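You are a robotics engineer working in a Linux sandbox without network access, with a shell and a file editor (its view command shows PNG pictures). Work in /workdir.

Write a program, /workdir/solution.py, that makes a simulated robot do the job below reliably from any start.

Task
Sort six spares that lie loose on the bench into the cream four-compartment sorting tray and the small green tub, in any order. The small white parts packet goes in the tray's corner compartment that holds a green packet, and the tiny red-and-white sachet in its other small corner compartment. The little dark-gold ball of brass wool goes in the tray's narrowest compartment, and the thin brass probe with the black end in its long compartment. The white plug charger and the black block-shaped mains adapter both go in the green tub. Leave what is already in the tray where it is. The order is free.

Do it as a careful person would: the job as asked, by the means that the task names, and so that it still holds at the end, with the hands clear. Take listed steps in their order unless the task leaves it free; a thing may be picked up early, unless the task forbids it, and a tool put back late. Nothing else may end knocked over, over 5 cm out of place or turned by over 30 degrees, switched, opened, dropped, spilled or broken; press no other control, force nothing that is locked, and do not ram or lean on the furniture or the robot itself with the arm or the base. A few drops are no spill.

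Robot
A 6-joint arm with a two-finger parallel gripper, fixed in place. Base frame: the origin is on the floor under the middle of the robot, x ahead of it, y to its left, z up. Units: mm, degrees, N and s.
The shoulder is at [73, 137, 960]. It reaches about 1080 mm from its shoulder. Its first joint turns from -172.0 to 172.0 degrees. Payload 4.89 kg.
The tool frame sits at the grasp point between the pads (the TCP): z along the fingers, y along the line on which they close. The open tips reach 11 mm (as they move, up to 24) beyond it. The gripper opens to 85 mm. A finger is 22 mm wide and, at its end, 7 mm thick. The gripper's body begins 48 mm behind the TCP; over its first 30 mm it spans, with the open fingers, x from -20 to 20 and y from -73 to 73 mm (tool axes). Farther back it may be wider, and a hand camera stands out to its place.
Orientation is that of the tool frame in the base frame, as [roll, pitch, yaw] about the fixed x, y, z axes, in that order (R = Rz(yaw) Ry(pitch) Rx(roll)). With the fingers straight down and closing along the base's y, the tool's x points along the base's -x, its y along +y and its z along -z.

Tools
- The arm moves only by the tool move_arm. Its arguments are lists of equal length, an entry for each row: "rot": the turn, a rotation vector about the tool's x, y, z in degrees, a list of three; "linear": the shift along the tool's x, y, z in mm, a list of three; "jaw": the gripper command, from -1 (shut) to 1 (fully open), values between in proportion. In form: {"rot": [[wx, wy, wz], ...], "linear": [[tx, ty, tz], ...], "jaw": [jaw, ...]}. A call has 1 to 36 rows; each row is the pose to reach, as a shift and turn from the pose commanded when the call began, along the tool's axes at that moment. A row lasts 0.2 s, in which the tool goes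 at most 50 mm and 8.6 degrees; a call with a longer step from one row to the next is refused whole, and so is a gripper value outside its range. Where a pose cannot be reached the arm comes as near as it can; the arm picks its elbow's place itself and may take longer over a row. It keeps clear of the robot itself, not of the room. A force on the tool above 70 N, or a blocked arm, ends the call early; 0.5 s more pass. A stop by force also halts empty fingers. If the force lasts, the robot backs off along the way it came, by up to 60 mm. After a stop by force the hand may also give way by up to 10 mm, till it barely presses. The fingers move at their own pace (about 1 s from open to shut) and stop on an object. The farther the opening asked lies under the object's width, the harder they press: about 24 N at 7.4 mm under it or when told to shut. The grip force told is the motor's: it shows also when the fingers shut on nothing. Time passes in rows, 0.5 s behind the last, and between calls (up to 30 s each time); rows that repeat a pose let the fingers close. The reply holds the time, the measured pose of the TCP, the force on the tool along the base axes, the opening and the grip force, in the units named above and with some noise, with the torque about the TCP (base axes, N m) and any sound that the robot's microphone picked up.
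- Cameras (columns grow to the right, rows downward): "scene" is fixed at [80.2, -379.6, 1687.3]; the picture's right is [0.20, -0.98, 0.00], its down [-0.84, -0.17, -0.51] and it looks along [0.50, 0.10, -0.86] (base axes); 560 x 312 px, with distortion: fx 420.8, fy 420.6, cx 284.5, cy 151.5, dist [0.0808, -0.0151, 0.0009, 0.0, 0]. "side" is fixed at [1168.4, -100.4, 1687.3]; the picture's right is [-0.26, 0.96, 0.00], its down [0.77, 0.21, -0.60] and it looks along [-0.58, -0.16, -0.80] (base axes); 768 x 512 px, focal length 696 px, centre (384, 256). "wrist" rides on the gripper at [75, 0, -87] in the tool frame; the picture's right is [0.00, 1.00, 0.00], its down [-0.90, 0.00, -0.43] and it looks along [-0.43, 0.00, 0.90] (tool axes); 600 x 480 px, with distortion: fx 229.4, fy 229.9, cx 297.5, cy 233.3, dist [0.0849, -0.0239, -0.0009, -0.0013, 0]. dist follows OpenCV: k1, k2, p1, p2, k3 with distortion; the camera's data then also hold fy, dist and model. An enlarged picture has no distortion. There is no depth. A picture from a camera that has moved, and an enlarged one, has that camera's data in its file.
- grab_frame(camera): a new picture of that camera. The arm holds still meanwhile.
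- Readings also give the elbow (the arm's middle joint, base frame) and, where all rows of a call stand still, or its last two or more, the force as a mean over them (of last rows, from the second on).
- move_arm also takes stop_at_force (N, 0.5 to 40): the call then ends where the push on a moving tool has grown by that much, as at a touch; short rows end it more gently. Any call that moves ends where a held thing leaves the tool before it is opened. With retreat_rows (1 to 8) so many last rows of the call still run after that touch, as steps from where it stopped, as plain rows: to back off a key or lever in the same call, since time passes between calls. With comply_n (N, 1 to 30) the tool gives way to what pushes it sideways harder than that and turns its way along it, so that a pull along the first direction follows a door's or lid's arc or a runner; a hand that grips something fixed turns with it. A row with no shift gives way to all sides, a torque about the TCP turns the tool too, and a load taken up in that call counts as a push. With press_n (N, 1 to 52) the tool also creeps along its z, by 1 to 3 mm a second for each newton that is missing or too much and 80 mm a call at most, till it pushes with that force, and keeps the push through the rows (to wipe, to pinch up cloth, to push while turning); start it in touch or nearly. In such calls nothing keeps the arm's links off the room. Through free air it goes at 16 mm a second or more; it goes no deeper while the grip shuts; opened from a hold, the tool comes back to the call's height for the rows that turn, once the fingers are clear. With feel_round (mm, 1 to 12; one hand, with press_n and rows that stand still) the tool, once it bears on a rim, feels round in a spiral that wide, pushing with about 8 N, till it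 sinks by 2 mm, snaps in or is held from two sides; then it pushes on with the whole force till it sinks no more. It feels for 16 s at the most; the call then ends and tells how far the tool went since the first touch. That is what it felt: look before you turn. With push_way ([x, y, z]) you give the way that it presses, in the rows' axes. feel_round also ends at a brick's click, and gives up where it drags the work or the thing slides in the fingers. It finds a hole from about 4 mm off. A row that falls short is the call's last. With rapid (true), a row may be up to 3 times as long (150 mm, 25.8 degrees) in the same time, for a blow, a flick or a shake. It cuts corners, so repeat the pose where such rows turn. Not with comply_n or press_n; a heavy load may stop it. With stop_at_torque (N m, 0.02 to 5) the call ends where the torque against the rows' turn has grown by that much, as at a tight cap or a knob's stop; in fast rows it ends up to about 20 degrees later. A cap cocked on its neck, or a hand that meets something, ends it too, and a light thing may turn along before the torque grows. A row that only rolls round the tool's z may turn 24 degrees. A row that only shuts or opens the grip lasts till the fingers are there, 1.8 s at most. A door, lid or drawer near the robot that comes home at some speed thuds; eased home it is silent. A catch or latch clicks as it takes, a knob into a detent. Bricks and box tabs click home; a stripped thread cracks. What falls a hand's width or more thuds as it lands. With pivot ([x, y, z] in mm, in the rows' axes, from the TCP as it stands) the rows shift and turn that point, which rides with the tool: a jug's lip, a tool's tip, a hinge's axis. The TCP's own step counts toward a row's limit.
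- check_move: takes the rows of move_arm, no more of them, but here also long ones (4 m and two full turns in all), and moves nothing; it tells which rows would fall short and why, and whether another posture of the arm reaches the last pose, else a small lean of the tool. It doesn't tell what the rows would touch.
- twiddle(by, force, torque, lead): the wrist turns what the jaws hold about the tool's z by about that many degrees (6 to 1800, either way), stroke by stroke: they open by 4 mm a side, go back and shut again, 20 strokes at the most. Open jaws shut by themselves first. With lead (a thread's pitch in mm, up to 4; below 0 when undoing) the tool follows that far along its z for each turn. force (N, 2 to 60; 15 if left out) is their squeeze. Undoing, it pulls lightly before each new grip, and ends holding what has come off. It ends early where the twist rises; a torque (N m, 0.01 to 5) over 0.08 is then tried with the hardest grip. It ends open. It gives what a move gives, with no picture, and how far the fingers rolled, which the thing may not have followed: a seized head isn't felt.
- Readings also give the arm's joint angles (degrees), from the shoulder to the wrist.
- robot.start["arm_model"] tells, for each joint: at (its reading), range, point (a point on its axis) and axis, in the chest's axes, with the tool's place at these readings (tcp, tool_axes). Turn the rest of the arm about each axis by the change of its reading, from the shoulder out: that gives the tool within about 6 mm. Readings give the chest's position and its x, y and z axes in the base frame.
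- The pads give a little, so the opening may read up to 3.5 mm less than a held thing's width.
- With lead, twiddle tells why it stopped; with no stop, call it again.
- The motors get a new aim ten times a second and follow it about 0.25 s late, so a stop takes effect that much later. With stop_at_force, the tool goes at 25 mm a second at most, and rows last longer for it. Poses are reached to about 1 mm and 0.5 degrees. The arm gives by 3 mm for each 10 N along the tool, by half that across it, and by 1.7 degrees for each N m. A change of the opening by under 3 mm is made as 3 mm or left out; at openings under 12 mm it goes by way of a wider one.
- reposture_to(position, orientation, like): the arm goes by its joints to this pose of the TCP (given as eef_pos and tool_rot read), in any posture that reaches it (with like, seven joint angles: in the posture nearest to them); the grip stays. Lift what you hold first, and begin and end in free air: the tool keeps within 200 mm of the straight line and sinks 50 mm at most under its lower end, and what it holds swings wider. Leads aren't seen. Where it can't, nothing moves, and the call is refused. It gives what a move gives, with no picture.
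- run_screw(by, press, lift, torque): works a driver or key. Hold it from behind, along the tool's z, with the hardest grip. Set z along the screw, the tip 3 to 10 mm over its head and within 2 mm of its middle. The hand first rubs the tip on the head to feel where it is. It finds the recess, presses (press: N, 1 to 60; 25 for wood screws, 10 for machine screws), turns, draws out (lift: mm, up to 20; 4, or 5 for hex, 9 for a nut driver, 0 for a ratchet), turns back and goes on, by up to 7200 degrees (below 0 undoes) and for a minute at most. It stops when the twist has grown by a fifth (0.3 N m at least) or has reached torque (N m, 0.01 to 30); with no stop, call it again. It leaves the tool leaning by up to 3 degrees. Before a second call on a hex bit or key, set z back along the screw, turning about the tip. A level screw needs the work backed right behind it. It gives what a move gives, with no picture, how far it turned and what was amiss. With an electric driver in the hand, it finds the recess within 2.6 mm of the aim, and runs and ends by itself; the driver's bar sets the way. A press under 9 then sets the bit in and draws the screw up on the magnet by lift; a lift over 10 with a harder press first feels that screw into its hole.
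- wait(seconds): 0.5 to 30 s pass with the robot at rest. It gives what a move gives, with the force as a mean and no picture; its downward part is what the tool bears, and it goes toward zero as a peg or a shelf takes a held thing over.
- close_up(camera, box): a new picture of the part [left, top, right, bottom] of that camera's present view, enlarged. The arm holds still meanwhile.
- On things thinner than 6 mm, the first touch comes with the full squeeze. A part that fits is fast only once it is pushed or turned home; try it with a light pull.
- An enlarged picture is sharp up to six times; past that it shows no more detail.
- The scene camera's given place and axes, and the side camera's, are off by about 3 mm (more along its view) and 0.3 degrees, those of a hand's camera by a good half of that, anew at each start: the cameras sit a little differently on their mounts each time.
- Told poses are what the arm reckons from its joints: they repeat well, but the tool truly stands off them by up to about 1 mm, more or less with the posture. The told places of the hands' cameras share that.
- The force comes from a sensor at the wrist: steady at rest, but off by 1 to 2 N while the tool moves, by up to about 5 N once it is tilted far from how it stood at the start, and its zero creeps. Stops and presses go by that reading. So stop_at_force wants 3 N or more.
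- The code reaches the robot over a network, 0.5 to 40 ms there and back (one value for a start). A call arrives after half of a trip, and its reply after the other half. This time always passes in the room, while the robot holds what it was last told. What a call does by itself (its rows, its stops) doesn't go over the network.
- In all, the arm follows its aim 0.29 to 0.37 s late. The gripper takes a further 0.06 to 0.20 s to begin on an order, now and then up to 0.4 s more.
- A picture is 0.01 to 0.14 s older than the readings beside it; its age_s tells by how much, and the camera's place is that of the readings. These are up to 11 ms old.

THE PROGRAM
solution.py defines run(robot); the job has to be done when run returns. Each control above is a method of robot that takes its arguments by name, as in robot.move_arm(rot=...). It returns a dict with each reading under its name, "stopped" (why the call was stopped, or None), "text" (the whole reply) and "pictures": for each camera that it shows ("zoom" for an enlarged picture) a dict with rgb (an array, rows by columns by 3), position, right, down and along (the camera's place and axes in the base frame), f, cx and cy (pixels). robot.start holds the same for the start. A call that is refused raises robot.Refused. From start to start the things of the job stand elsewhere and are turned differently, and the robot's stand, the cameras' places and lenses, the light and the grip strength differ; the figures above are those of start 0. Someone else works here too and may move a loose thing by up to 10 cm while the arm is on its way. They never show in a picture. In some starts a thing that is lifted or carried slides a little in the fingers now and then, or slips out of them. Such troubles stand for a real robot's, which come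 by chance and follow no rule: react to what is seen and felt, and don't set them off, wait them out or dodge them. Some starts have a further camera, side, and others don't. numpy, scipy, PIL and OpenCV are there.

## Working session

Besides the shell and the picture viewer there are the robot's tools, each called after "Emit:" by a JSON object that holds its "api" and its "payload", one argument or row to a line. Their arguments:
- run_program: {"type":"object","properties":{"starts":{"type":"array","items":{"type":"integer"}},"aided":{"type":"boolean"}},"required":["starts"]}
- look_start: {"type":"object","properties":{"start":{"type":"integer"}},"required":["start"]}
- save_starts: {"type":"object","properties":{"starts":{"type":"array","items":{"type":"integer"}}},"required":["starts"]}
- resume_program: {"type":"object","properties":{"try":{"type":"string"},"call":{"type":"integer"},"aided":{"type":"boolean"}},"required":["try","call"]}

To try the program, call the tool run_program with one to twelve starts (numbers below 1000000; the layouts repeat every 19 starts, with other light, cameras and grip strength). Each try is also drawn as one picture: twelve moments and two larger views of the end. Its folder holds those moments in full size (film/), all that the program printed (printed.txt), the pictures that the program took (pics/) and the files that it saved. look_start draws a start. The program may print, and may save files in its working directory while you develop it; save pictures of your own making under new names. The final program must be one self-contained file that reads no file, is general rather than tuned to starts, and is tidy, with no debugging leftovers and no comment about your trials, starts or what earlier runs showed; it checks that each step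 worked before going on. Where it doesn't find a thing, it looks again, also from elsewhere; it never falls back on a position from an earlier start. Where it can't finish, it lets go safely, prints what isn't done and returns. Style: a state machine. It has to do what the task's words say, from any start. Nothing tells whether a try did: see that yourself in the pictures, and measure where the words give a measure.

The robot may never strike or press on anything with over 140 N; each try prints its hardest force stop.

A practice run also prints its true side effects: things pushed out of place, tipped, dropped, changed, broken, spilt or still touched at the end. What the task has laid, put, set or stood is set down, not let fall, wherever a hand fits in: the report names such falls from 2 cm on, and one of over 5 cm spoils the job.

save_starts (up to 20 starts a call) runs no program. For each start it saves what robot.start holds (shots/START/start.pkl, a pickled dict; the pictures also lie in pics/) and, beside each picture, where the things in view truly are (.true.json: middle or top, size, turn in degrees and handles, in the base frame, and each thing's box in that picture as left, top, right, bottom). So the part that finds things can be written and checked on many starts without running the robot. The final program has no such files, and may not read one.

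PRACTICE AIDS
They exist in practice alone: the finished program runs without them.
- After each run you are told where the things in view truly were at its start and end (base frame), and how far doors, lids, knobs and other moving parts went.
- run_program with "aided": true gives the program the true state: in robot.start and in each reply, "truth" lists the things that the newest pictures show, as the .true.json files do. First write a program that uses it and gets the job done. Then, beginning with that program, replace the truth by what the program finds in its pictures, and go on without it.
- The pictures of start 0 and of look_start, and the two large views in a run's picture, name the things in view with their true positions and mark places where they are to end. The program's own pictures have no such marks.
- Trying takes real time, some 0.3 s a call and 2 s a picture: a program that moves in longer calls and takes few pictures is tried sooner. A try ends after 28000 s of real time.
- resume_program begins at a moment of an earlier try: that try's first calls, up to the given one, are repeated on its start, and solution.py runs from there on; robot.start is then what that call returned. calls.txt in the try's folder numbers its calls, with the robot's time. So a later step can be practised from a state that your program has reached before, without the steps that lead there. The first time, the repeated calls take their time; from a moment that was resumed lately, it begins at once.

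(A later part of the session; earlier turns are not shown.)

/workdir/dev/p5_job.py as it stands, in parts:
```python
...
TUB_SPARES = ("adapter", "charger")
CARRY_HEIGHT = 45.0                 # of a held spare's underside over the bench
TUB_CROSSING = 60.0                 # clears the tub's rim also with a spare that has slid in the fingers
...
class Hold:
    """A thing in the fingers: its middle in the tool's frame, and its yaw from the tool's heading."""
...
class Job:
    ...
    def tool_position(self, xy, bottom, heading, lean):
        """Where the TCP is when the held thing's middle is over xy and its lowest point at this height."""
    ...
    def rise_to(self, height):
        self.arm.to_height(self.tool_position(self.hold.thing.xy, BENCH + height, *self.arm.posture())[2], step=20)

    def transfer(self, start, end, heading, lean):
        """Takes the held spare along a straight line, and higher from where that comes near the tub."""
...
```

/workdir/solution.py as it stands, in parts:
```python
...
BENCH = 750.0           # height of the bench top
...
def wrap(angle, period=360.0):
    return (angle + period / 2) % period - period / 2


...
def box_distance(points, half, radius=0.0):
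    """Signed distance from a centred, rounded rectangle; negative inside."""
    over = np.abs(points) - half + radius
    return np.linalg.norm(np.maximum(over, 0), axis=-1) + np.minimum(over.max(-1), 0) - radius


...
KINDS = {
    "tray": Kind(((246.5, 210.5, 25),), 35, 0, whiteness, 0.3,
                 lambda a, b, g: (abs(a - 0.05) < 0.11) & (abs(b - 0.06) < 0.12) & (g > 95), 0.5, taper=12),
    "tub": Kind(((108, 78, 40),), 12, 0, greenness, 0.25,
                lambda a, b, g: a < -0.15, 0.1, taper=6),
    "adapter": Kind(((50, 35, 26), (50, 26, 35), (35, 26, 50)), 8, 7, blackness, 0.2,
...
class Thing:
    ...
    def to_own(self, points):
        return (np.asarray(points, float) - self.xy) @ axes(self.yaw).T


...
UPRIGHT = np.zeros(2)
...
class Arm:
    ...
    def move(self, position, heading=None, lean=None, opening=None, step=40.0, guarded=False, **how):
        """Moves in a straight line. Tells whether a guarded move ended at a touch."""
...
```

```bash
cd /workdir/dev; sed -n 1,330p p5_job.py
```

```text
# ---------------------------------------------------------------- the job

CAMERA_BEHIND = 75.0                # the camera rides this far behind the TCP's axis
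CLOSE_BOX = [150, 10, 450, 250]     # parts of its picture that the fingers leave free
TRAY_BOX = [120, 0, 480, 250]
TUB_SPARES = ("adapter", "charger")
CARRY_HEIGHT = 45.0                 # of a held spare's underside over the bench
TUB_CROSSING = 60.0                 # clears the tub's rim also with a spare that has slid in the fingers
MOST_TRIES = 10                     # grasps for one spare
MOST_SEARCHES = 6                   # searches for one thing
MOST_STEPS = 500


class State(Enum):
    SURVEY = auto()
    CALIBRATE = auto()
    MAP_TRAY = auto()
    CHOOSE = auto()
    SEARCH = auto()
    LOOK = auto()
    DRAG_OUT = auto()
    GRASP = auto()
    CARRY = auto()
    AIM = auto()
    SET_DOWN = auto()
    PUT_BACK = auto()
    CHECK = auto()
    MAKE_ROOM = auto()
    RECOVER = auto()
    FINAL_CHECK = auto()
    FINISH = auto()


@dataclass(frozen=True)
class Hold:
    """A thing in the fingers: its middle in the tool's frame, and its yaw from the tool's heading."""
    thing: Thing
    grasp: Grasp
    middle: np.ndarray
    turn: float


class Job:
    """The state machine. Each state is the method of its name, and returns the next state."""

    def __init__(self, robot):
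        self.robot = robot
        self.arm = Arm(robot)
        self.white = white_balance(robot.start["pictures"]["wrist"])
        self.camera_shift = np.zeros(3)                 # the camera's mounting error, in the tool's frame
        self.wide_views = []
        self.sightings = {name: [] for name in KINDS}   # where each thing may be, best first
        self.refuted = {name: [] for name in KINDS}     # where a close look has not found it
        self.tray = self.tub = None
        self.untouched_tray = None                      # a view of it from before the job, and its place
        self.taken = self.compartment = None            # the tray's full cells; each spare's compartment
        self.sorted = {}                                # the spares that were seen in their places
        self.tries = dict.fromkeys(SPARES, 0)
        self.searches = dict.fromkeys(KINDS, 0)
        self.last_place = {}
        self.bumps = []                                 # where a spare lay, and where the fingers then stuck
        self.name = self.hold = self.goal = None        # the spare in work, its hold and where it goes
        self.put_backs = dict.fromkeys(SPARES, 0)

    def run(self):
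        state = State.SURVEY
        for _ in range(MOST_STEPS):
            if state is State.FINISH:
                break
            try:
                state = getattr(self, state.name.lower())()
            except (Slipped, Blocked, self.robot.Refused) as trouble:
                print(f"{state.name}: {type(trouble).__name__} {trouble}")
                state = State.FINISH if state is State.RECOVER else State.RECOVER
        self.finish()

    # -------- looking

    def snap(self, box=None):
        if box is None:
            picture = self.robot.grab_frame(camera="wrist")["pictures"]["wrist"]
        else:
            picture = self.robot.close_up(camera="wrist", box=box)["pictures"]["zoom"]
        return View(picture, self.white, self.arm.axes @ self.camera_shift, self.hold is not None)

    def look_at(self, xy, height, heading, ahead, box=None, lean=UPRIGHT):
        """A view from a height over the bench, with xy so far ahead of the point under the camera."""
        position = at_height(xy + (CAMERA_BEHIND - ahead) * unit(heading), BENCH + height)
        for _ in range(20):
            if np.hypot(*position[:2]) < 750 or self.arm.reaches(position, lean):
                break
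            position[:2] -= 15 * unit(bearing(position))
        self.arm.travel(position, wrist_heading(heading, position), lean, opening=85)
        return self.snap(box)

    def wide_look(self, xy, names, height=330, tipped=0.0):
        """Looks over the bench from above a place and notes where the named things may be."""
        outward = bearing(xy)
        view = self.look_at(xy, height, outward, 0, lean=tipped * unit(outward))
        self.wide_views.append(view)
        for name in names:
            found = find(view, name, xy + 80 * unit(outward), 1.35 * height, least=0.5, possible=self.may_lie)
            found = [self.weighed(view, thing) for thing in found if thing.score > 0.85 or on_bench(view, thing)]
            self.sightings[name] = distinct(self.sightings[name] + found)

    def may_lie(self, view, thing):
        """A loose thing has bench about it, or lies near where it last was."""
        if thing.name in SPARES and self.compartment and self.container_of(thing):
            return False
        return on_bench(view, thing) or np.linalg.norm(thing.xy - self.last_place.get(thing.name, np.inf)) < 130

    def weighed(self, view, thing):
        """The sighting, trusted less if it is seen aslant, in clutter, or where a close look has failed."""
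        slant = np.linalg.norm(thing.xy - view.position[:2]) / (view.position[2] - BENCH)
        trust = np.interp(slant, (0.7, 1.7), (1, 0.6)) * (0.5 if self.is_refuted(thing) else 1)
        if thing.name in SPARES:
            trust *= np.interp(bench_about(view, thing), (0, 0.75), (0.6, 1))
        return replace(thing, score=thing.score * trust)

    def sweep(self, names, shift=0.0):
        """Looks over the bench, fanning out from where the scene camera aims, till all are clearly seen."""
        scene = self.robot.start["pictures"]["scene"]
        aim = scene["position"] + scene["along"] * (BENCH - scene["position"][2]) / scene["along"][2]
        far, near = (690, 10), (480, 0)
        for (radius, tipped), side in ((far, 9), (far, -9), (near, -9), (near, 9), (far, -26), (far, 26),
                                       (near, 30), (near, -30)):
            self.wide_look(radius * unit(bearing(aim) + side + shift), names, tipped=tipped)
            names = [name for name in names if not self.sightings[name] or self.sightings[name][0].score < 0.8]
            if not names:
                break

    def refit(self, view, container, radius=130):
        """The tray or the tub as this view shows it, at or near its known place, or None."""
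        found = [fit(view, container, whole=False)]
        if found[0].score < 0.75:
            found = find(view, container.name, container.xy, radius)
        if not found:
            return None
        return replace(found[0], yaw=container.yaw + wrap(found[0].yaw - container.yaw, 180))

    def view_of(self, container):
        """Looks into the tray or the tub; gives the view and where the container now is (or None)."""
        for attempt in range(3):
            heading = wrist_heading(container.yaw + 90, container.xy, 180)
            if container.name == "tray":
                view = self.look_at(container.xy, 200, heading, 35 + 20 * attempt, TRAY_BOX)
            else:
                view = self.look_at(container.xy, 115, heading, 20 + 15 * attempt, CLOSE_BOX)
            found = self.refit(view, container)
            if found is not None and np.linalg.norm(found.xy - container.xy) < 20:
                return view, found
            if found is None:
                self.sightings[container.name] = []
                self.wide_look(container.xy - 70 * unit(bearing(container.xy) + 60 * (attempt - 1)), [container.name])
                found = next(iter(self.sightings[container.name]), container)
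            container = replace(found, yaw=container.yaw + wrap(found.yaw - container.yaw, 180))
        return view, None

    def inspect(self, container):
        """Measures the tray or the tub anew and gives the view into it."""
        view, found = self.view_of(container)
        if found is not None:
            setattr(self, container.name, found)
            for name, thing in self.sorted.items():
                if self.home_of(name) is found:
                    self.sorted[name] = replace(thing, xy=found.to_base(container.to_own(thing.xy)),
                                                yaw=thing.yaw + found.yaw - container.yaw)
        return view

    def find_inside(self, view, name, container):
        """The best sighting of a spare in the tray or the tub, where it may also lie on something, or None."""
        def put_there(view, thing):
            if self.container_of(thing) is not container:
                return False
            return container is self.tub or hue_change(self.untouched_tray, (view, container), thing) > 0.045

        best, radius = None, np.hypot(*container.size[:2]) / 2
        for base in (FLOOR, FLOOR + 9, FLOOR + 20):
            for thing in find(view, name, container.xy, radius, base, least=0.5, possible=put_there):
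                if best is None or thing.score > best.score + 0.1:
                    best = thing
            if best is not None and best.score > 0.8:
                break
        return best

    def find_near(self, view, guess):
        """The spare of a sighting as a close view shows it, there or near by, or None."""
        container = self.container_of(guess)
        if container is not None:
            return self.find_inside(view, guess.name, container)
        found = find(view, guess.name, guess.xy, 110, possible=lambda view, thing: not self.container_of(thing))
        return next((thing for thing in found if thing.score > 0.85 or on_bench(view, thing)
                     or np.linalg.norm(thing.xy - guess.xy) < 15), None)

    def note_neighbours(self, view, xy):
        """Brings up to date what is known of the other loose spares in a close view."""
        for name in SPARES:
            if name != self.name and name not in self.sorted:
                found = find(view, name, xy, 100, least=0.85, possible=lambda view, thing: not self.container_of(thing))
                if found:
                    self.confirm(found[0])

    # -------- what is known

    def confirm(self, thing):
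        """Takes a close sighting for the only one of its spare, and of its place."""
        for name in SPARES:
            self.sightings[name] = [other for other in self.sightings[name]
                                    if np.linalg.norm(other.xy - thing.xy) > 15]
        self.sightings[thing.name], self.last_place[thing.name] = [thing], thing.xy

    def is_refuted(self, thing):
        return any(np.linalg.norm(thing.xy - place) < 20 for place in self.refuted[thing.name])

    def home_of(self, name):
        return self.tub if name in TUB_SPARES else self.tray

    def container_of(self, thing):
        """The tray or the tub, if the thing lies in it and not just under its overhanging rim."""
        for container in (self.tray, self.tub):
            kind = KINDS[container.name]
            if box_distance(container.to_own(thing.xy), np.array(container.size[:2]) / 2, kind.corner) < -0.8 * kind.taper:
                return container
        return None

    def in_place(self, thing):
        """Whether a spare lies wholly within the walls that it belongs in."""
        ends = thing.to_base(np.array([[-0.4, 0], [0, 0], [0.4, 0]]) * thing.size[0])
        if thing.name in TUB_SPARES:
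            return box_distance(self.tub.to_own(ends), TUB_INSIDE).max() < 0
        return room_in(self.compartment[thing.name], self.tray.to_own(ends)).min() > 0

    def obstacles(self, thing):
        """Points on all that may be in the fingers' way about a spare."""
        others = [self.tray, self.tub] + [self.sorted.get(name) or next(iter(self.sightings[name]), None)
                                          for name in SPARES if name != thing.name]
        bumps = [points for xy, points in self.bumps if np.linalg.norm(xy - thing.xy) < 5]
        return np.vstack([raised_edges(other) for other in others if other is not None] + bumps)

    def best_grasp(self, name):
        thing = self.sightings[name][0]
        return plan_grasp(thing, self.obstacles(thing))

    def adapter_side(self):
        """The direction along the tub toward the adapter's end, which is the far one unless it lies otherwise."""
        way = unit(self.tub.yaw)
        adapter = self.sorted.get("adapter")
        toward = self.tub.xy if adapter is None else adapter.xy - self.tub.xy + 3 * unit(bearing(self.tub.xy))
        return way if way @ toward > 0 else -way

    def room_for_charger(self):
        """How far from the tub's middle, toward the adapter's end, the adapter begins."""
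        adapter, way = self.sorted.get("adapter"), self.adapter_side()
        if adapter is None:
            return TUB_INSIDE[0]
        half = np.abs(axes(adapter.yaw) @ way) @ (np.array(adapter.size[:2]) / 2)
        return (adapter.xy - self.tub.xy) @ way - half

    # -------- states: getting to know the bench

    def survey(self):
        if self.arm.position[2] < BENCH + 310:
            self.arm.to_height(BENCH + 310)
        while not (self.sightings["tray"] and self.sightings["tub"]):
            if self.searches["tray"] == 3:
                return State.FINISH
            self.sweep(list(KINDS), shift=(0, 8, -8)[self.searches["tray"]])
            self.searches["tray"] += 1
        self.tray, self.tub = self.sightings["tray"][0], self.sightings["tub"][0]
        return State.CALIBRATE

    def calibrate(self):
        """Finds the camera's mounting error from how the tub seems to move as the hand goes round it."""
        _, tub = self.view_of(self.tub)
        if tub is None:
            self.sightings["tub"] = []
            return State.SURVEY
        for _ in range(2):
            equations, places = [], []
            for turn, ahead in ((-80, 10), (0, 60), (0, 0), (80, 10)):
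                view = self.look_at(tub.xy, 125, bearing(tub.xy) + turn, ahead, CLOSE_BOX)
                found = self.refit(view, tub)
                if found is not None:
                    tub = found
                    slant = (tub.xy - view.position[:2]) / (view.position[2] - BENCH - tub.size[2])
                    equations.append(np.c_[np.eye(2), -np.c_[np.eye(2), slant] @ self.arm.axes])
                    places.append(tub.xy)
            if len(places) == 4:
                matrix, seen = np.vstack(equations), np.concatenate(places)
                answer = np.linalg.lstsq(matrix, seen, rcond=None)[0]
                if np.abs(matrix @ answer - seen).max() < 1.5 and np.abs(answer[2:]).max() < 13:
                    self.camera_shift = self.camera_shift + answer[2:]
                    tub = replace(tub, xy=answer[:2])
                    break
        self.tub = tub
        return State.MAP_TRAY

    def map_tray(self):
        view, tray = self.view_of(self.tray)
        if tray is not None:
            self.tray = facing_dividers(view, tray)
            self.untouched_tray = view, self.tray
            self.taken, self.compartment = tray_contents(view, self.tray)
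        if self.compartment is None:
            self.sightings["tray"] = []
            return State.SURVEY
        return State.CHOOSE

    # -------- states: one spare

    def choose(self):
        """Takes the spare that lies freest. The adapter goes into the tub before the charger."""
        left = [name for name in SPARES if name not in self.sorted and self.tries[name] < MOST_TRIES
                and (self.sightings[name] or self.searches[name] < MOST_SEARCHES)]
        if not left:
            return State.FINAL_CHECK
        unseen = [name for name in left if not self.sightings[name] and self.searches[name] < 3]
        if "adapter" in left and "charger" in left:
            left.remove("charger")
        seen = [name for name in left if self.sightings[name]]
        if unseen or not seen:
            self.name = (unseen or left)[0]
            return State.SEARCH
        self.name = min(seen, key=lambda name: int(self.best_grasp(name).cost) + self.tries[name] // 2)
        return State.LOOK

    def search(self):
        """Looks for a spare about its last place, in the containers, and then all over the bench."""
        name, round_ = self.name, self.searches[self.name]
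        self.searches[name] += 1
```

```bash
cd /workdir/dev; sed -n 330,640p p5_job.py; cat p6_debug.py p7_drop.py build.sh
```

```text
        self.searches[name] += 1
        if name in self.last_place:
            place = self.last_place[name]
            for side in (90, -90):
                stand = place - 50 * unit(bearing(place)) + 50 * unit(bearing(place) + side + 50 * round_)
                self.wide_look(stand, [name], height=220)
                if self.sightings[name] and self.sightings[name][0].score > 0.8:
                    return State.CHOOSE
        for container in ("tub", "tray") if name in TUB_SPARES else ("tray", "tub"):
            view = self.inspect(getattr(self, container))
            thing = self.find_inside(view, name, getattr(self, container))
            if thing is not None and not self.is_refuted(thing):
                self.sightings[name] = [thing]
                return State.CHOOSE
        self.sweep([name], shift=(4, -4, 0)[round_ % 3])
        return State.CHOOSE

    def look(self):
        """Measures the chosen spare from close by, in the hand's shade where the bench does not glare."""
        name = self.name
        guess = first_guess = self.sightings[name][0]
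        for turn, ahead in ((0, 35), (0, 55), (70, 35), (-70, 20)):
            heading = bearing(guess.xy) if name == "ball" else wrist_heading(guess.yaw, guess.xy, 180)
            view = self.look_at(guess.xy, 92, heading + turn, ahead, CLOSE_BOX)
            self.note_neighbours(view, guess.xy)
            thing = self.find_near(view, guess)
            if thing is not None and np.linalg.norm(thing.xy - guess.xy) < 25:
                self.confirm(thing)
                if self.in_place(thing):
                    return State.CHECK
                cramped = name in THIN_SPARES and thing.base == BENCH and self.best_grasp(name).clearance < 0
                return State.DRAG_OUT if cramped and self.tries[name] < MOST_TRIES - 2 else State.GRASP
            guess = thing or guess
        self.refuted[name].append(first_guess.xy)
        self.sightings[name] = [thing for thing in self.sightings[name] if thing is not first_guess]
        return State.CHOOSE

    def drag_out(self):
        """Draws a thin spare out of a tight place, with the shut finger tips on its top."""
        arm, thing = self.arm, self.sightings[self.name][0]
        self.tries[self.name] += 1
        xy, way = plan_drag(thing, self.obstacles(thing))
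        heading, top = wrist_heading(way, xy, 180), BENCH + thing.size[2] + tip_reach(0)
        arm.move(at_height(xy, BENCH + 75), heading, UPRIGHT, opening=0)
        arm.grip(0)
        arm.settle(at_height(xy, BENCH + 75), heading)
        if not arm.lower(at_height(xy, top + 5), heading, UPRIGHT, step=3.5):
            arm.lower(at_height(xy, top - 4), heading, UPRIGHT, step=1.0)
            arm.move(arm.position + np.append(DRAG_LENGTH * unit(way), 0), step=2.5, press_n=3)
            self.sightings[self.name] = [replace(thing, xy=thing.xy + 0.7 * DRAG_LENGTH * unit(way))]
        arm.to_height(BENCH + 90, step=15)
        return State.LOOK

    def grasp(self):
        arm, name = self.arm, self.name
        thing, grasp = self.sightings[name][0], self.best_grasp(name)
        self.tries[name] += 1
        xy = thing.xy + grasp.along * unit(grasp.heading)
        heading = wrist_heading(grasp.heading, xy, 180)
        low = thing.base + GRIP_HEIGHT[name] + tip_reach(grasp.width)
        lean = self.lean_for(at_height(xy, BENCH + 75))
        xy = xy - np.radians(lean) * 20
        arm.move(at_height(xy, BENCH + 75), heading, lean, grasp.opening)
        arm.settle(at_height(xy, BENCH + 75), heading, lean)
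        touched = (arm.lower(at_height(xy, low + 5), heading, lean, step=3.5)
                   or arm.lower(at_height(xy, low - 4 * (name in THIN_SPARES)), heading, lean, step=1.2))
        tips = arm.position[2] - tip_reach(grasp.opening)
        padding = 5 if self.container_of(thing) else 0
        if touched and tips > thing.base + padding + thing.size[2] / 2:
            print(f"a finger came down on something beside the {name}")
            fingers = xy + np.outer([-1, 1], (grasp.opening / 2 + 3) * unit(heading + 90))
            self.bumps.append((thing.xy, at_height(fingers, tips)))
            arm.to_height(BENCH + 90)
            return State.CHOOSE
        middle = arm.axes.T @ (at_height(thing.xy, thing.base + thing.size[2] / 2) - arm.position)
        if name == "sachet":
            taken = arm.pinch(grasp.width, hardest=12 if self.tries[name] < 4 else 19)
        else:
            if touched:
                arm.to_height(arm.position[2] + tip_reach(grasp.width) - tip_reach(grasp.opening) + 0.5)
            arm.grip(0)
            taken = grasp.width - 5 < arm.gap < grasp.width + 3
        if not taken:
            print(f"the fingers shut to {arm.gap:.1f} mm, not on the {name}")
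            arm.grip(max(grasp.opening, arm.gap + 6))
            arm.to_height(BENCH + 90)
            return State.CHOOSE
        turn = 0.0 if name == "ball" else wrap(thing.yaw - heading)
        self.hold = Hold(thing, grasp, middle * [1, 0, 1], turn)
        arm.held_width = grasp.width
        self.sightings[name] = []
        return State.CARRY

    def lean_for(self, position):
        """The least outward lean with which the hand reaches a place."""
        for tipped in range(0, 21, 3):
            lean = tipped * unit(bearing(position))
            if np.hypot(*position[:2]) < 800 or self.arm.reaches(position, lean):
                break
        return lean

    def plan_goal(self):
        """Where the held spare is to lie: its middle's xy, the tool's heading and lean, and the floor."""
        hold, name, lean = self.hold, self.name, UPRIGHT
        if hold.grasp.crosswise:
            xy = open_ground(self.wide_views, hold.thing.xy, self.obstacles(hold.thing))
            return (hold.thing.xy if xy is None else xy), self.arm.posture()[0], lean, BENCH
        if name == "adapter":
            way = self.adapter_side()
            xy = self.tub.xy + 9 * way
            heading = wrist_heading(bearing(way) + 90, xy, 180)
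        elif name == "charger":
            # The tub is too short for both to lie flat, so the prongs go up on to the adapter.
            way, free = self.adapter_side(), self.room_for_charger()
            xy = self.tub.xy + way * min((free - TUB_INSIDE[0]) / 2, -9)
            heading = wrist_heading(bearing(way) - hold.turn, xy)
            lean = way * np.interp(free, (-10, 3, 25, 30), (55, CHARGER_TILT, CHARGER_TILT, 0))
        else:
            spot, yaw = free_spot(self.compartment[name], self.taken, hold.thing, hold.grasp)
            xy = self.tray.to_base(spot)
            heading = wrist_heading(self.tray.yaw + yaw, xy, 180)
            lean = self.lean_for(at_height(xy, BENCH + 70))
        return xy, heading, lean, FLOOR

    def tool_position(self, xy, bottom, heading, lean):
        """Where the TCP is when the held thing's middle is over xy and its lowest point at this height."""
        turn, (length, width, height) = attitude(heading, lean), self.hold.thing.size
        core = np.array([length, width, height]) / 2 - min(KINDS[self.name].bevel, height / 2)
        if self.hold.grasp.crosswise:
            core = core[[1, 0, 2]]
        drop = np.abs(turn[2]) @ core + min(KINDS[self.name].bevel, height / 2)
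        return at_height(xy, bottom + drop) - turn @ self.hold.middle

    def carry(self):
        """Carries the spare low over the bench, and in over the near side of the tray."""
        name, thing = self.name, self.hold.thing
        self.goal = xy, heading, lean, floor = self.plan_goal()
        self.rise_to(CARRY_HEIGHT)
        start = thing.xy
        if floor == FLOOR and name not in TUB_SPARES and self.container_of(thing) is not self.tray:
            along = np.clip(self.tray.to_own(xy)[0], -75, 65)
            start = self.tray.to_base([along, self.tray.size[1] / 2 + 45])
            self.transfer(thing.xy, start, heading, UPRIGHT)
        self.transfer(start, xy, heading, UPRIGHT if name == "charger" else lean)
        return State.AIM if floor == FLOOR else State.SET_DOWN

    def rise_to(self, height):
        self.arm.to_height(self.tool_position(self.hold.thing.xy, BENCH + height, *self.arm.posture())[2], step=20)

    def transfer(self, start, end, heading, lean):
        """Takes the held spare along a straight line, and higher from where that comes near the tub."""
        def move_to(xy, height):
            self.arm.move(self.tool_position(xy, BENCH + height, heading, lean), heading, lean, step=30)

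        route = np.linspace(start, end, 40)
        gaps = box_distance(self.tub.to_own(route), np.array(self.tub.size[:2]) / 2)
        reach = np.hypot(*footprint(self.hold.thing)) + 8
        crosses = gaps.min() < np.clip(gaps[0] - 2, 0, reach)
        if crosses:
            if gaps[0] > reach:
                move_to(route[np.argmax(gaps < reach) - 1], CARRY_HEIGHT)
            self.rise_to(TUB_CROSSING)
        move_to(end, TUB_CROSSING if crosses else CARRY_HEIGHT)

    def aim(self):
        """Over the container: makes sure of where that stands, and of how the spare sits in the fingers."""
        arm, hold, view = self.arm, self.hold, self.snap()
        if not self.put_backs[self.name] and has_moved(view, self.home_of(self.name)):
            print(f"the {self.home_of(self.name).name} is not where it was")
            return State.PUT_BACK
        if self.name not in ("ball", "sachet"):
            middle = arm.position + arm.axes @ hold.middle
            held = replace(hold.thing, xy=middle[:2], yaw=arm.posture()[0] + hold.turn,
                           base=middle[2] - hold.thing.size[2] / 2)
            slide = slide_in_hand(view, held)
            if abs(slide) > 3:
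                self.hold = replace(hold, middle=hold.middle + [-slide * unit(hold.turn)[0], 0, 0])
        return State.SET_DOWN

    def set_down(self):
        """Lowers the spare till it rests, lets it go and draws the hand back."""
        arm, name, thing = self.arm, self.name, self.hold.thing
        xy, heading, lean, floor = self.goal
        height = TUB_CROSSING if floor == FLOOR and name in TUB_SPARES else CARRY_HEIGHT
        above = self.tool_position(xy, BENCH + height, heading, lean)
        rest = self.tool_position(xy, floor, heading, lean)
        arm.move(above, heading, lean)
        arm.settle(above, heading, lean)
        if not arm.lower(rest + [0, 0, 8], heading, lean, step=3.0):
            arm.lower(rest - [0, 0, 4], heading, lean, step=1.0)
        if floor == FLOOR and arm.position[2] > rest[2] + 16 and self.put_backs[name] < 3:
            print(f"the {name} met something on its way down")
            arm.move(above)
            arm.move(self.tool_position(xy, BENCH + height, heading, UPRIGHT), heading, UPRIGHT)
            return State.PUT_BACK
        self.let_go()
        if floor == BENCH:
            self.sightings[name] = [replace(thing, xy=xy, base=BENCH)]
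            return State.LOOK
        return State.CHECK

    def put_back(self):
        """Lays the spare down again, to look into its container with an empty hand and to grasp it afresh."""
        self.put_backs[self.name] += 1
        self.lay_down()
        self.inspect(self.home_of(self.name))
        return State.CHOOSE

    def let_go(self):
        arm = self.arm
        self.last_place[self.name] = arm.position[:2]
        arm.grip(max(self.hold.grasp.width + RELEASE_PLAY, 14))
        self.hold = None
        arm.move(arm.position - 45 * arm.axes[:, 2], step=8)

    def check(self):
        """Looks whether the spare lies in its place."""
        name = self.name
        for _ in range(2):
            view = self.inspect(self.home_of(name))
            thing = self.find_inside(view, name, self.home_of(name))
            if thing is not None:
                break
        if thing is None or not self.in_place(thing):
            print(f"the {name} is not seen in its place")
            self.tries[name] += thing is None
            self.sightings[name] = [] if thing is None else [thing]
            return State.CHOOSE
        self.sorted[name], self.sightings[name] = thing, []
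        if name == "adapter" and "charger" not in self.sorted and self.tries[name] < MOST_TRIES:
            far_end = self.room_for_charger() + 2 * np.abs(axes(thing.yaw) @ self.adapter_side()) @ footprint(thing)
            if far_end < TUB_INSIDE[0] - 4:
                return State.MAKE_ROOM
        return State.CHOOSE

    def make_room(self):
        """Slides the adapter to the tub's end with the shut fingers."""
        arm, adapter, way = self.arm, self.sorted["adapter"], self.adapter_side()
        self.tries["adapter"] += 1
        face = self.room_for_charger()
        depth = 2 * np.abs(axes(adapter.yaw) @ way) @ footprint(adapter)
        across = np.clip((adapter.xy - self.tub.xy) @ unit(bearing(way) + 90), -12, 12) * unit(bearing(way) + 90)
        begin = self.tub.xy + across + way * max(face - FINGER_BACK - 5, FINGER_BACK + 2 - TUB_INSIDE[0])
        end = self.tub.xy + across + way * (TUB_INSIDE[0] - depth - FINGER_BACK)
        heading, low = wrist_heading(bearing(way) + 90, begin, 180), FLOOR + 4 + tip_reach(0)
        arm.travel(at_height(begin, BENCH + 75), heading, opening=0)
        arm.grip(0)
        if not arm.lower(at_height(begin, low), heading, UPRIGHT, step=3.5):
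            arm.move(at_height(end, low), heading, UPRIGHT, step=1.5, guarded=True)
            arm.move(arm.position - np.append(4 * way, 0))
        arm.to_height(BENCH + 90, step=15)
        del self.sorted["adapter"]
        return State.CHECK

    # -------- states: trouble and the end

    def recover(self):
        """After a slip or a hindered move: lays down what is still held, and rises to look again."""
        arm = self.arm
        arm.held_width = None
        arm.stand(2)
        if self.hold is not None and arm.holds(self.hold.grasp.width):
            self.lay_down()
        else:
            if self.hold is not None:
                self.last_place[self.name], self.searches[self.name], self.hold = arm.position[:2], 0, None
            arm.grip(arm.gap + 5)
        arm.to_height(max(arm.position[2] + 10, BENCH + 100), step=15)
        return State.CHOOSE if self.compartment else State.SURVEY

    def lay_down(self):
        """Puts the held spare back where it was taken from."""
        arm, thing = self.arm, self.hold.thing
        heading = wrist_heading(thing.yaw - self.hold.turn, thing.xy)
        start = (arm.position + arm.axes @ self.hold.middle)[:2]
        self.rise_to(CARRY_HEIGHT if self.name not in TUB_SPARES else TUB_CROSSING)
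        self.transfer(start, thing.xy, heading, UPRIGHT)
        arm.lower(self.tool_position(thing.xy, BENCH - 3, heading, UPRIGHT), heading, UPRIGHT, step=1.5)
        self.let_go()
        self.sightings[self.name] = [thing]

    def final_check(self):
        """Looks once more whether all that was sorted still lies in its place."""
        missing = []
        for names in (TUB_SPARES, tuple(self.compartment)):
            view = self.inspect(self.home_of(names[0]))
            for name in (name for name in names if name in self.sorted):
                thing = self.find_inside(view, name, self.home_of(name))
                if thing is None or not self.in_place(thing):
                    missing.append(name)
        for name in missing:
            self.sightings[name] = [self.sorted.pop(name)]
            self.tries[name] += 1
        return State.CHOOSE if missing else State.FINISH

    def finish(self):
        try:
            if self.hold is not None:
                self.arm.held_width = None
                self.lay_down()
            if self.arm.position[2] < BENCH + 150:
                self.arm.to_height(BENCH + 150)
        except (Blocked, self.robot.Refused) as trouble:
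            print(f"could not draw back: {trouble}")
        left = [name for name in SPARES if name not in self.sorted]
        print(f"not done: {', '.join(left)}" if left else "all six spares are sorted")


def run(robot):
    Job(robot).run()


# ---- development wrapper
import pickle, time, traceback
_TN={'charger':'plug charger','adapter':'mains adapter','probe':'brass probe','ball':'brass wool ball','sachet':'paste sachet','packet':'narrow parts packet'}
class _Spy:
    def __init__(s,r): s.r=r; s.start=r.start; s.Refused=r.Refused; s.T={t['name']:t for t in r.start.get('truth',[])}; s.lines=[]; s.pics=[]; s.job=None; s.state=''; s.n=0
    def __getattr__(s,name):
        def call(**k):
            r=getattr(s.r,name)(**k); s.n+=1
            s.T.update({t['name']:t for t in r.get('truth',[])})
            j=s.job
            if name=='move_arm':
                t=s.T.get(_TN.get(j.name),{}); rel=''
                if t and j.hold is not None:
                    R=Rotation.from_euler('xyz',r['tool_rot'],degrees=True).as_matrix(); rel=' inhand %s tilt %s'%((R.T@(np.array(t['centre'])-r['eef_pos'])).round(0),t['tilt'])
                s.lines.append('  %d t%.0f mv%d%s %s g%.1f/%.1fN F%s%s %s'%(s.n,r['clock'],len(k['jaw']),'G' if 'stop_at_force' in k else 'P' if 'press_n' in k else '',r['eef_pos'],r['finger_gap'],r['finger_force'],r['ft_force'],rel,(r['stopped'] or '')[:110]+' '+str({a:b for a,b in r.items() if 'sound' in a or 'hear' in a} or '')))
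            elif name=='wait': s.lines.append('  %d wait g%.1f/%.1fN'%(s.n,r['finger_gap'],r['finger_force']))
            elif name=='check_move': s.lines.append('  %d check %s'%(s.n,r['text'][:70]))
            else:
                p=dict(list(r['pictures'].values())[0]); p['rgb']=cv2.imencode('.png',p['rgb'])[1]
                s.pics.append(dict(n=s.n,state=s.state,name=j.name,pic=p,truth=dict(s.T),pose=(j.arm.position,j.arm.axes),shift=j.arm.axes@j.camera_shift,hold=j.hold is not None,white=j.white))
                s.lines.append('  %d pic %d'%(s.n,len(s.pics)-1))
            return r
        return call
def _f(t): return None if t is None else '%s(%.1f,%.1f,y%.0f,h%d,b%d,s%.2f)'%(t.name,*t.xy,t.yaw,t.size[2],t.base,t.score)
def run(robot):
    global print
    spy=_Spy(robot); job=Job(spy); spy.job=job; real=print
    def say(*a): spy.lines.append('!! '+' '.join(map(str,a)))
    print=say
    def hook(name):
        f=getattr(job,name)
        def g():
            spy.state=name; t0=time.process_time(); spy.lines.append('%s %s'%(name.upper(),job.name))
            r=f(); x=''
            if name=='survey': x=' '.join(' '.join(map(_f,v)) or n+':none' for n,v in job.sightings.items())
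            if name=='calibrate': x='%s %s'%(job.camera_shift.round(1),_f(job.tub))
            if name=='map_tray': x='%s %s'%(_f(job.tray),job.compartment)
            if name in('look','search'): t=spy.T.get(_TN[job.name],{}); x='%s true %s %s'%([_f(t) for t in job.sightings[job.name]],t.get('centre'),t.get('yaw'))
            if name=='grasp' and job.hold: g_=job.hold.grasp; x='along %.0f open %.0f cross %s cost %.1f mid %s'%(g_.along,g_.opening,g_.crosswise,g_.cost,job.hold.middle.round(1))
            if name=='carry': x=str([np.round(v,1).tolist() for v in job.goal])
            if name=='aim': x='mid %s'%job.hold.middle.round(1)
            if name=='check': t=spy.T.get(_TN[job.name],{}); x='%s true %s %s t%s; %s %s'%(_f(job.sorted.get(job.name)),t.get('centre'),t.get('yaw'),t.get('tilt'),_f(job.tub),_f(job.tray))
            if x: spy.lines.append('=> %s [cpu %.1f]'%(x,time.process_time()-t0))
            return r
        setattr(job,name,g)
    for st in State:
        if hasattr(job,st.name.lower()): hook(st.name.lower())
    try: job.run()
    except Exception: say(traceback.format_exc())
    print=real
    open('trace.txt','w').write('\n'.join(spy.lines)+'\n'); pickle.dump(spy.pics,open('pics.pkl','wb'))
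    print('; '.join(l[3:] for l in spy.lines if l.startswith('!!'))[-700:])


_carry=Job.carry
def _bad_carry(self):
    if not hasattr(self,'rng'):
        self.rng=np.random.default_rng(int(abs(self.robot.start['pictures']['wrist']['position'][0]*1000))); self.dropped={'sachet',str(self.rng.choice(['probe','ball','packet']))}
    if self.name not in self.dropped or self.hold.grasp.crosswise: return _carry(self)
    self.dropped.discard(self.name); arm=self.arm; c=self.home_of(self.name)
    own=self.rng.uniform([-50,-35],[50,35]) if c is self.tub else self.rng.uniform([-100,10],[100,108])
    own=self.rng.uniform([-70,110],[70,124]); xy=c.to_base(own); h=wrist_heading(c.yaw+self.rng.uniform(-15,15),xy,180); b=BENCH+(49 if c is self.tub else 38)
    arm.to_height(arm.position[2]+49,step=20); arm.move(self.tool_position(xy,BENCH+49,h,UPRIGHT),h,UPRIGHT,step=30); arm.move(self.tool_position(xy,b,h,UPRIGHT),h,UPRIGHT)
    arm.grip(self.hold.grasp.width+12); print('DROP',self.name,own.round())
    raise Slipped
Job.carry=_bad_carry
#!/bin/bash
cd /workdir/dev; cat p1_head.py p2_see.py p3_plan.py p4_arm.py p5_job.py > ../solution.py
[ "$1" = debug ] && cat p6_debug.py >> ../solution.py
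[ "$1" = drop ] && cat p6_debug.py p7_drop.py >> ../solution.py
python3 -m py_compile ../solution.py && rm -rf ../__pycache__
```

```bash
cd /workdir/dev; python3 - <<'E'
import re
s=open('p5_job.py').read()
s=s.replace('''        start = (arm.position + arm.axes @ self.hold.middle)[:2]
        self.rise_to(CARRY_HEIGHT if self.name not in TUB_SPARES else TUB_CROSSING)
        self.transfer(start, thing.xy, heading, UPRIGHT)
''','''        self.rise_to(TUB_CROSSING)
        arm.move(self.tool_position(thing.xy, BENCH + TUB_CROSSING, heading, UPRIGHT), heading, UPRIGHT, step=30)
''')
s=s.replace('''        turn = 0.0 if name == "ball" else wrap(thing.yaw - heading)
        self.hold = Hold(thing, grasp, middle * [1, 0, 1], turn)
''','''        self.hold = Hold(thing, grasp, middle * [1, 0, 1], wrap(thing.yaw - heading))
''')
s=s.replace('''            kind = KINDS[container.name]
            if box_distance(container.to_own(thing.xy), np.array(container.size[:2]) / 2, kind.corner) < -0.8 * kind.taper:
''','''            kind, half = KINDS[container.name], np.array(container.size[:2]) / 2
            if box_distance(container.to_own(thing.xy), half, kind.corner) < -0.8 * kind.taper:
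''')
open('p5_job.py','w').write(s)
E
./build.sh; awk 'length>120{print FILENAME": "FNR}' ../solution.py; ./build.sh debug; cat sm.py; diff /tmp/dev_018/p5_job.py p5_job.py | head -220
```

```text
import sys,glob,re
for f in sorted(glob.glob(f'/workdir/runs/{sys.argv[1]}_start*/trace.txt'),key=lambda f:int(f.split('start')[1].split('/')[0])):
    L=open(f).read().split('\n'); out=[]; 
    for l in L:
        if l and not l.startswith((' ','=>','!!')) and l.split()[0].isupper():
            w=l.split(); 
            if w[0] not in('CHOOSE',): out.append({'SURVEY':'Sv','CALIBRATE':'Cal','MAP_TRAY':'Map','LOOK':'| '+w[-1][:3]+' L','GRASP':'G','CARRY':'C','AIM':'A','SET_DOWN':'D','CHECK':'K','MAKE_ROOM':'M','DRAG_OUT':'DRAG','SEARCH':'| '+w[-1][:3]+' SEARCH'}.get(w[0],w[0]))
        elif l.startswith('!!'): out.append('['+l[3:60]+']')
        elif 'heard' in l: out.append('(%s)'%l.split("'heard':")[1][:12])
    print(f.split('/')[3],' '.join(out))
6a7,8
> CARRY_HEIGHT = 45.0                 # of a held spare's underside over the bench
> TUB_CROSSING = 60.0                 # clears the tub's rim also with a spare that has slid in the fingers
23a26
>     PUT_BACK = auto()
60c63
<         self.hindrances = 0                             # how often it has met something on its way down
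---
>         self.put_backs = dict.fromkeys(SPARES, 0)
90c93
<         self.arm.travel(position, wrist_heading(heading, position), lean, None if self.hold else 85)
---
>         self.arm.travel(position, wrist_heading(heading, position), lean, opening=85)
215a219
>         """The tray or the tub, if the thing lies in it and not just under its overhanging rim."""
217c221,222
<             if box_distance(container.to_own(thing.xy), np.array(container.size[:2]) / 2) < 0:
---
>             kind, half = KINDS[container.name], np.array(container.size[:2]) / 2
>             if box_distance(container.to_own(thing.xy), half, kind.corner) < -0.8 * kind.taper:
398a404
>         middle = arm.axes.T @ (at_height(thing.xy, thing.base + thing.size[2] / 2) - arm.position)
411,413c417
<         middle = arm.axes.T @ (at_height(thing.xy, thing.base + thing.size[2] / 2) - arm.position)
<         turn = 0.0 if name == "ball" else wrap(thing.yaw - heading)
<         self.hold = Hold(thing, grasp, middle * [1, 0, 1], turn)
---
>         self.hold = Hold(thing, grasp, middle * [1, 0, 1], wrap(thing.yaw - heading))
415c419
<         self.sightings[name], self.hindrances = [], 0
---
>         self.sightings[name] = []
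460c464
<         arm, name = self.arm, self.name
---
>         name, thing = self.name, self.hold.thing
462,464c466,468
<         start = self.hold.thing.xy
<         gate = xy
<         if floor == FLOOR and name not in TUB_SPARES:
---
>         self.rise_to(CARRY_HEIGHT)
>         start = thing.xy
>         if floor == FLOOR and name not in TUB_SPARES and self.container_of(thing) is not self.tray:
466,477c470,472
<             gate = self.tray.to_base([along, self.tray.size[1] / 2 + 45])
<             if self.container_of(self.hold.thing) is self.tray:
<                 gate = start
<         route = np.linspace(start, gate, 30)
<         over_tub = box_distance(self.tub.to_own(route), np.array(self.tub.size[:2]) / 2).min() < 60
<         bottom = BENCH + (49 if over_tub else 38)
<         arm.to_height(arm.position[2] + bottom - self.hold.thing.base, step=20)
<         if gate is not xy:
<             arm.move(self.tool_position(gate, bottom, heading, UPRIGHT), heading, UPRIGHT, step=30)
<             bottom = BENCH + 38
<         level = UPRIGHT if name == "charger" else lean
<         arm.move(self.tool_position(xy, bottom, heading, level), heading, level, step=30)
---
>             start = self.tray.to_base([along, self.tray.size[1] / 2 + 45])
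>             self.transfer(thing.xy, start, heading, UPRIGHT)
>         self.transfer(start, xy, heading, UPRIGHT if name == "charger" else lean)
479a475,492
>     def rise_to(self, height):
>         self.arm.to_height(self.tool_position(self.hold.thing.xy, BENCH + height, *self.arm.posture())[2], step=20)
> 
>     def transfer(self, start, end, heading, lean):
>         """Takes the held spare along a straight line, and higher from where that comes near the tub."""
>         def move_to(xy, height):
>             self.arm.move(self.tool_position(xy, BENCH + height, heading, lean), heading, lean, step=30)
> 
>         route = np.linspace(start, end, 40)
>         gaps = box_distance(self.tub.to_own(route), np.array(self.tub.size[:2]) / 2)
>         reach = np.hypot(*footprint(self.hold.thing)) + 8
>         crosses = gaps.min() < np.clip(gaps[0] - 2, 0, reach)
>         if crosses:
>             if gaps[0] > reach:
>                 move_to(route[np.argmax(gaps < reach) - 1], CARRY_HEIGHT)
>             self.rise_to(TUB_CROSSING)
>         move_to(end, TUB_CROSSING if crosses else CARRY_HEIGHT)
> 
482a496,498
>         if not self.put_backs[self.name] and has_moved(view, self.home_of(self.name)):
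>             print(f"the {self.home_of(self.name).name} is not where it was")
>             return State.PUT_BACK
490,493d505
<         if self.hindrances or not stands_as_known(view, self.home_of(self.name)):
<             self.inspect(self.home_of(self.name))
<             self.goal = xy, heading, lean, _ = self.plan_goal()
<             arm.move(self.tool_position(xy, BENCH + 49, heading, lean), heading, lean, step=30)
498c510
<         arm, name = self.arm, self.name
---
>         arm, name, thing = self.arm, self.name, self.hold.thing
500c512,513
<         above = self.tool_position(xy, floor + (42 if name in TUB_SPARES else 32), heading, lean)
---
>         height = TUB_CROSSING if floor == FLOOR and name in TUB_SPARES else CARRY_HEIGHT
>         above = self.tool_position(xy, BENCH + height, heading, lean)
506c519
<         if floor == FLOOR and arm.position[2] > rest[2] + 16 and self.tries[name] < MOST_TRIES:
---
>         if floor == FLOOR and arm.position[2] > rest[2] + 16 and self.put_backs[name] < 3:
508,509d520
<             self.tries[name] += 1
<             self.hindrances += 1
511,513c522,523
<             arm.move(self.tool_position(xy, BENCH + 49, heading, UPRIGHT), heading, UPRIGHT)
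<             return State.AIM if self.hindrances < 2 else State.RECOVER
<         thing = self.hold.thing
---
>             arm.move(self.tool_position(xy, BENCH + height, heading, UPRIGHT), heading, UPRIGHT)
>             return State.PUT_BACK
519a530,536
>     def put_back(self):
>         """Lays the spare down again, to look into its container with an empty hand and to grasp it afresh."""
>         self.put_backs[self.name] += 1
>         self.lay_down()
>         self.inspect(self.home_of(self.name))
>         return State.CHOOSE
> 
586,588c603,604
<         above = self.tool_position(thing.xy, BENCH + 49, heading, UPRIGHT)
<         arm.to_height(max(arm.position[2], above[2]), step=15)
<         arm.move(above, heading, UPRIGHT, step=30)
---
>         self.rise_to(TUB_CROSSING)
>         arm.move(self.tool_position(thing.xy, BENCH + TUB_CROSSING, heading, UPRIGHT), heading, UPRIGHT, step=30)
```

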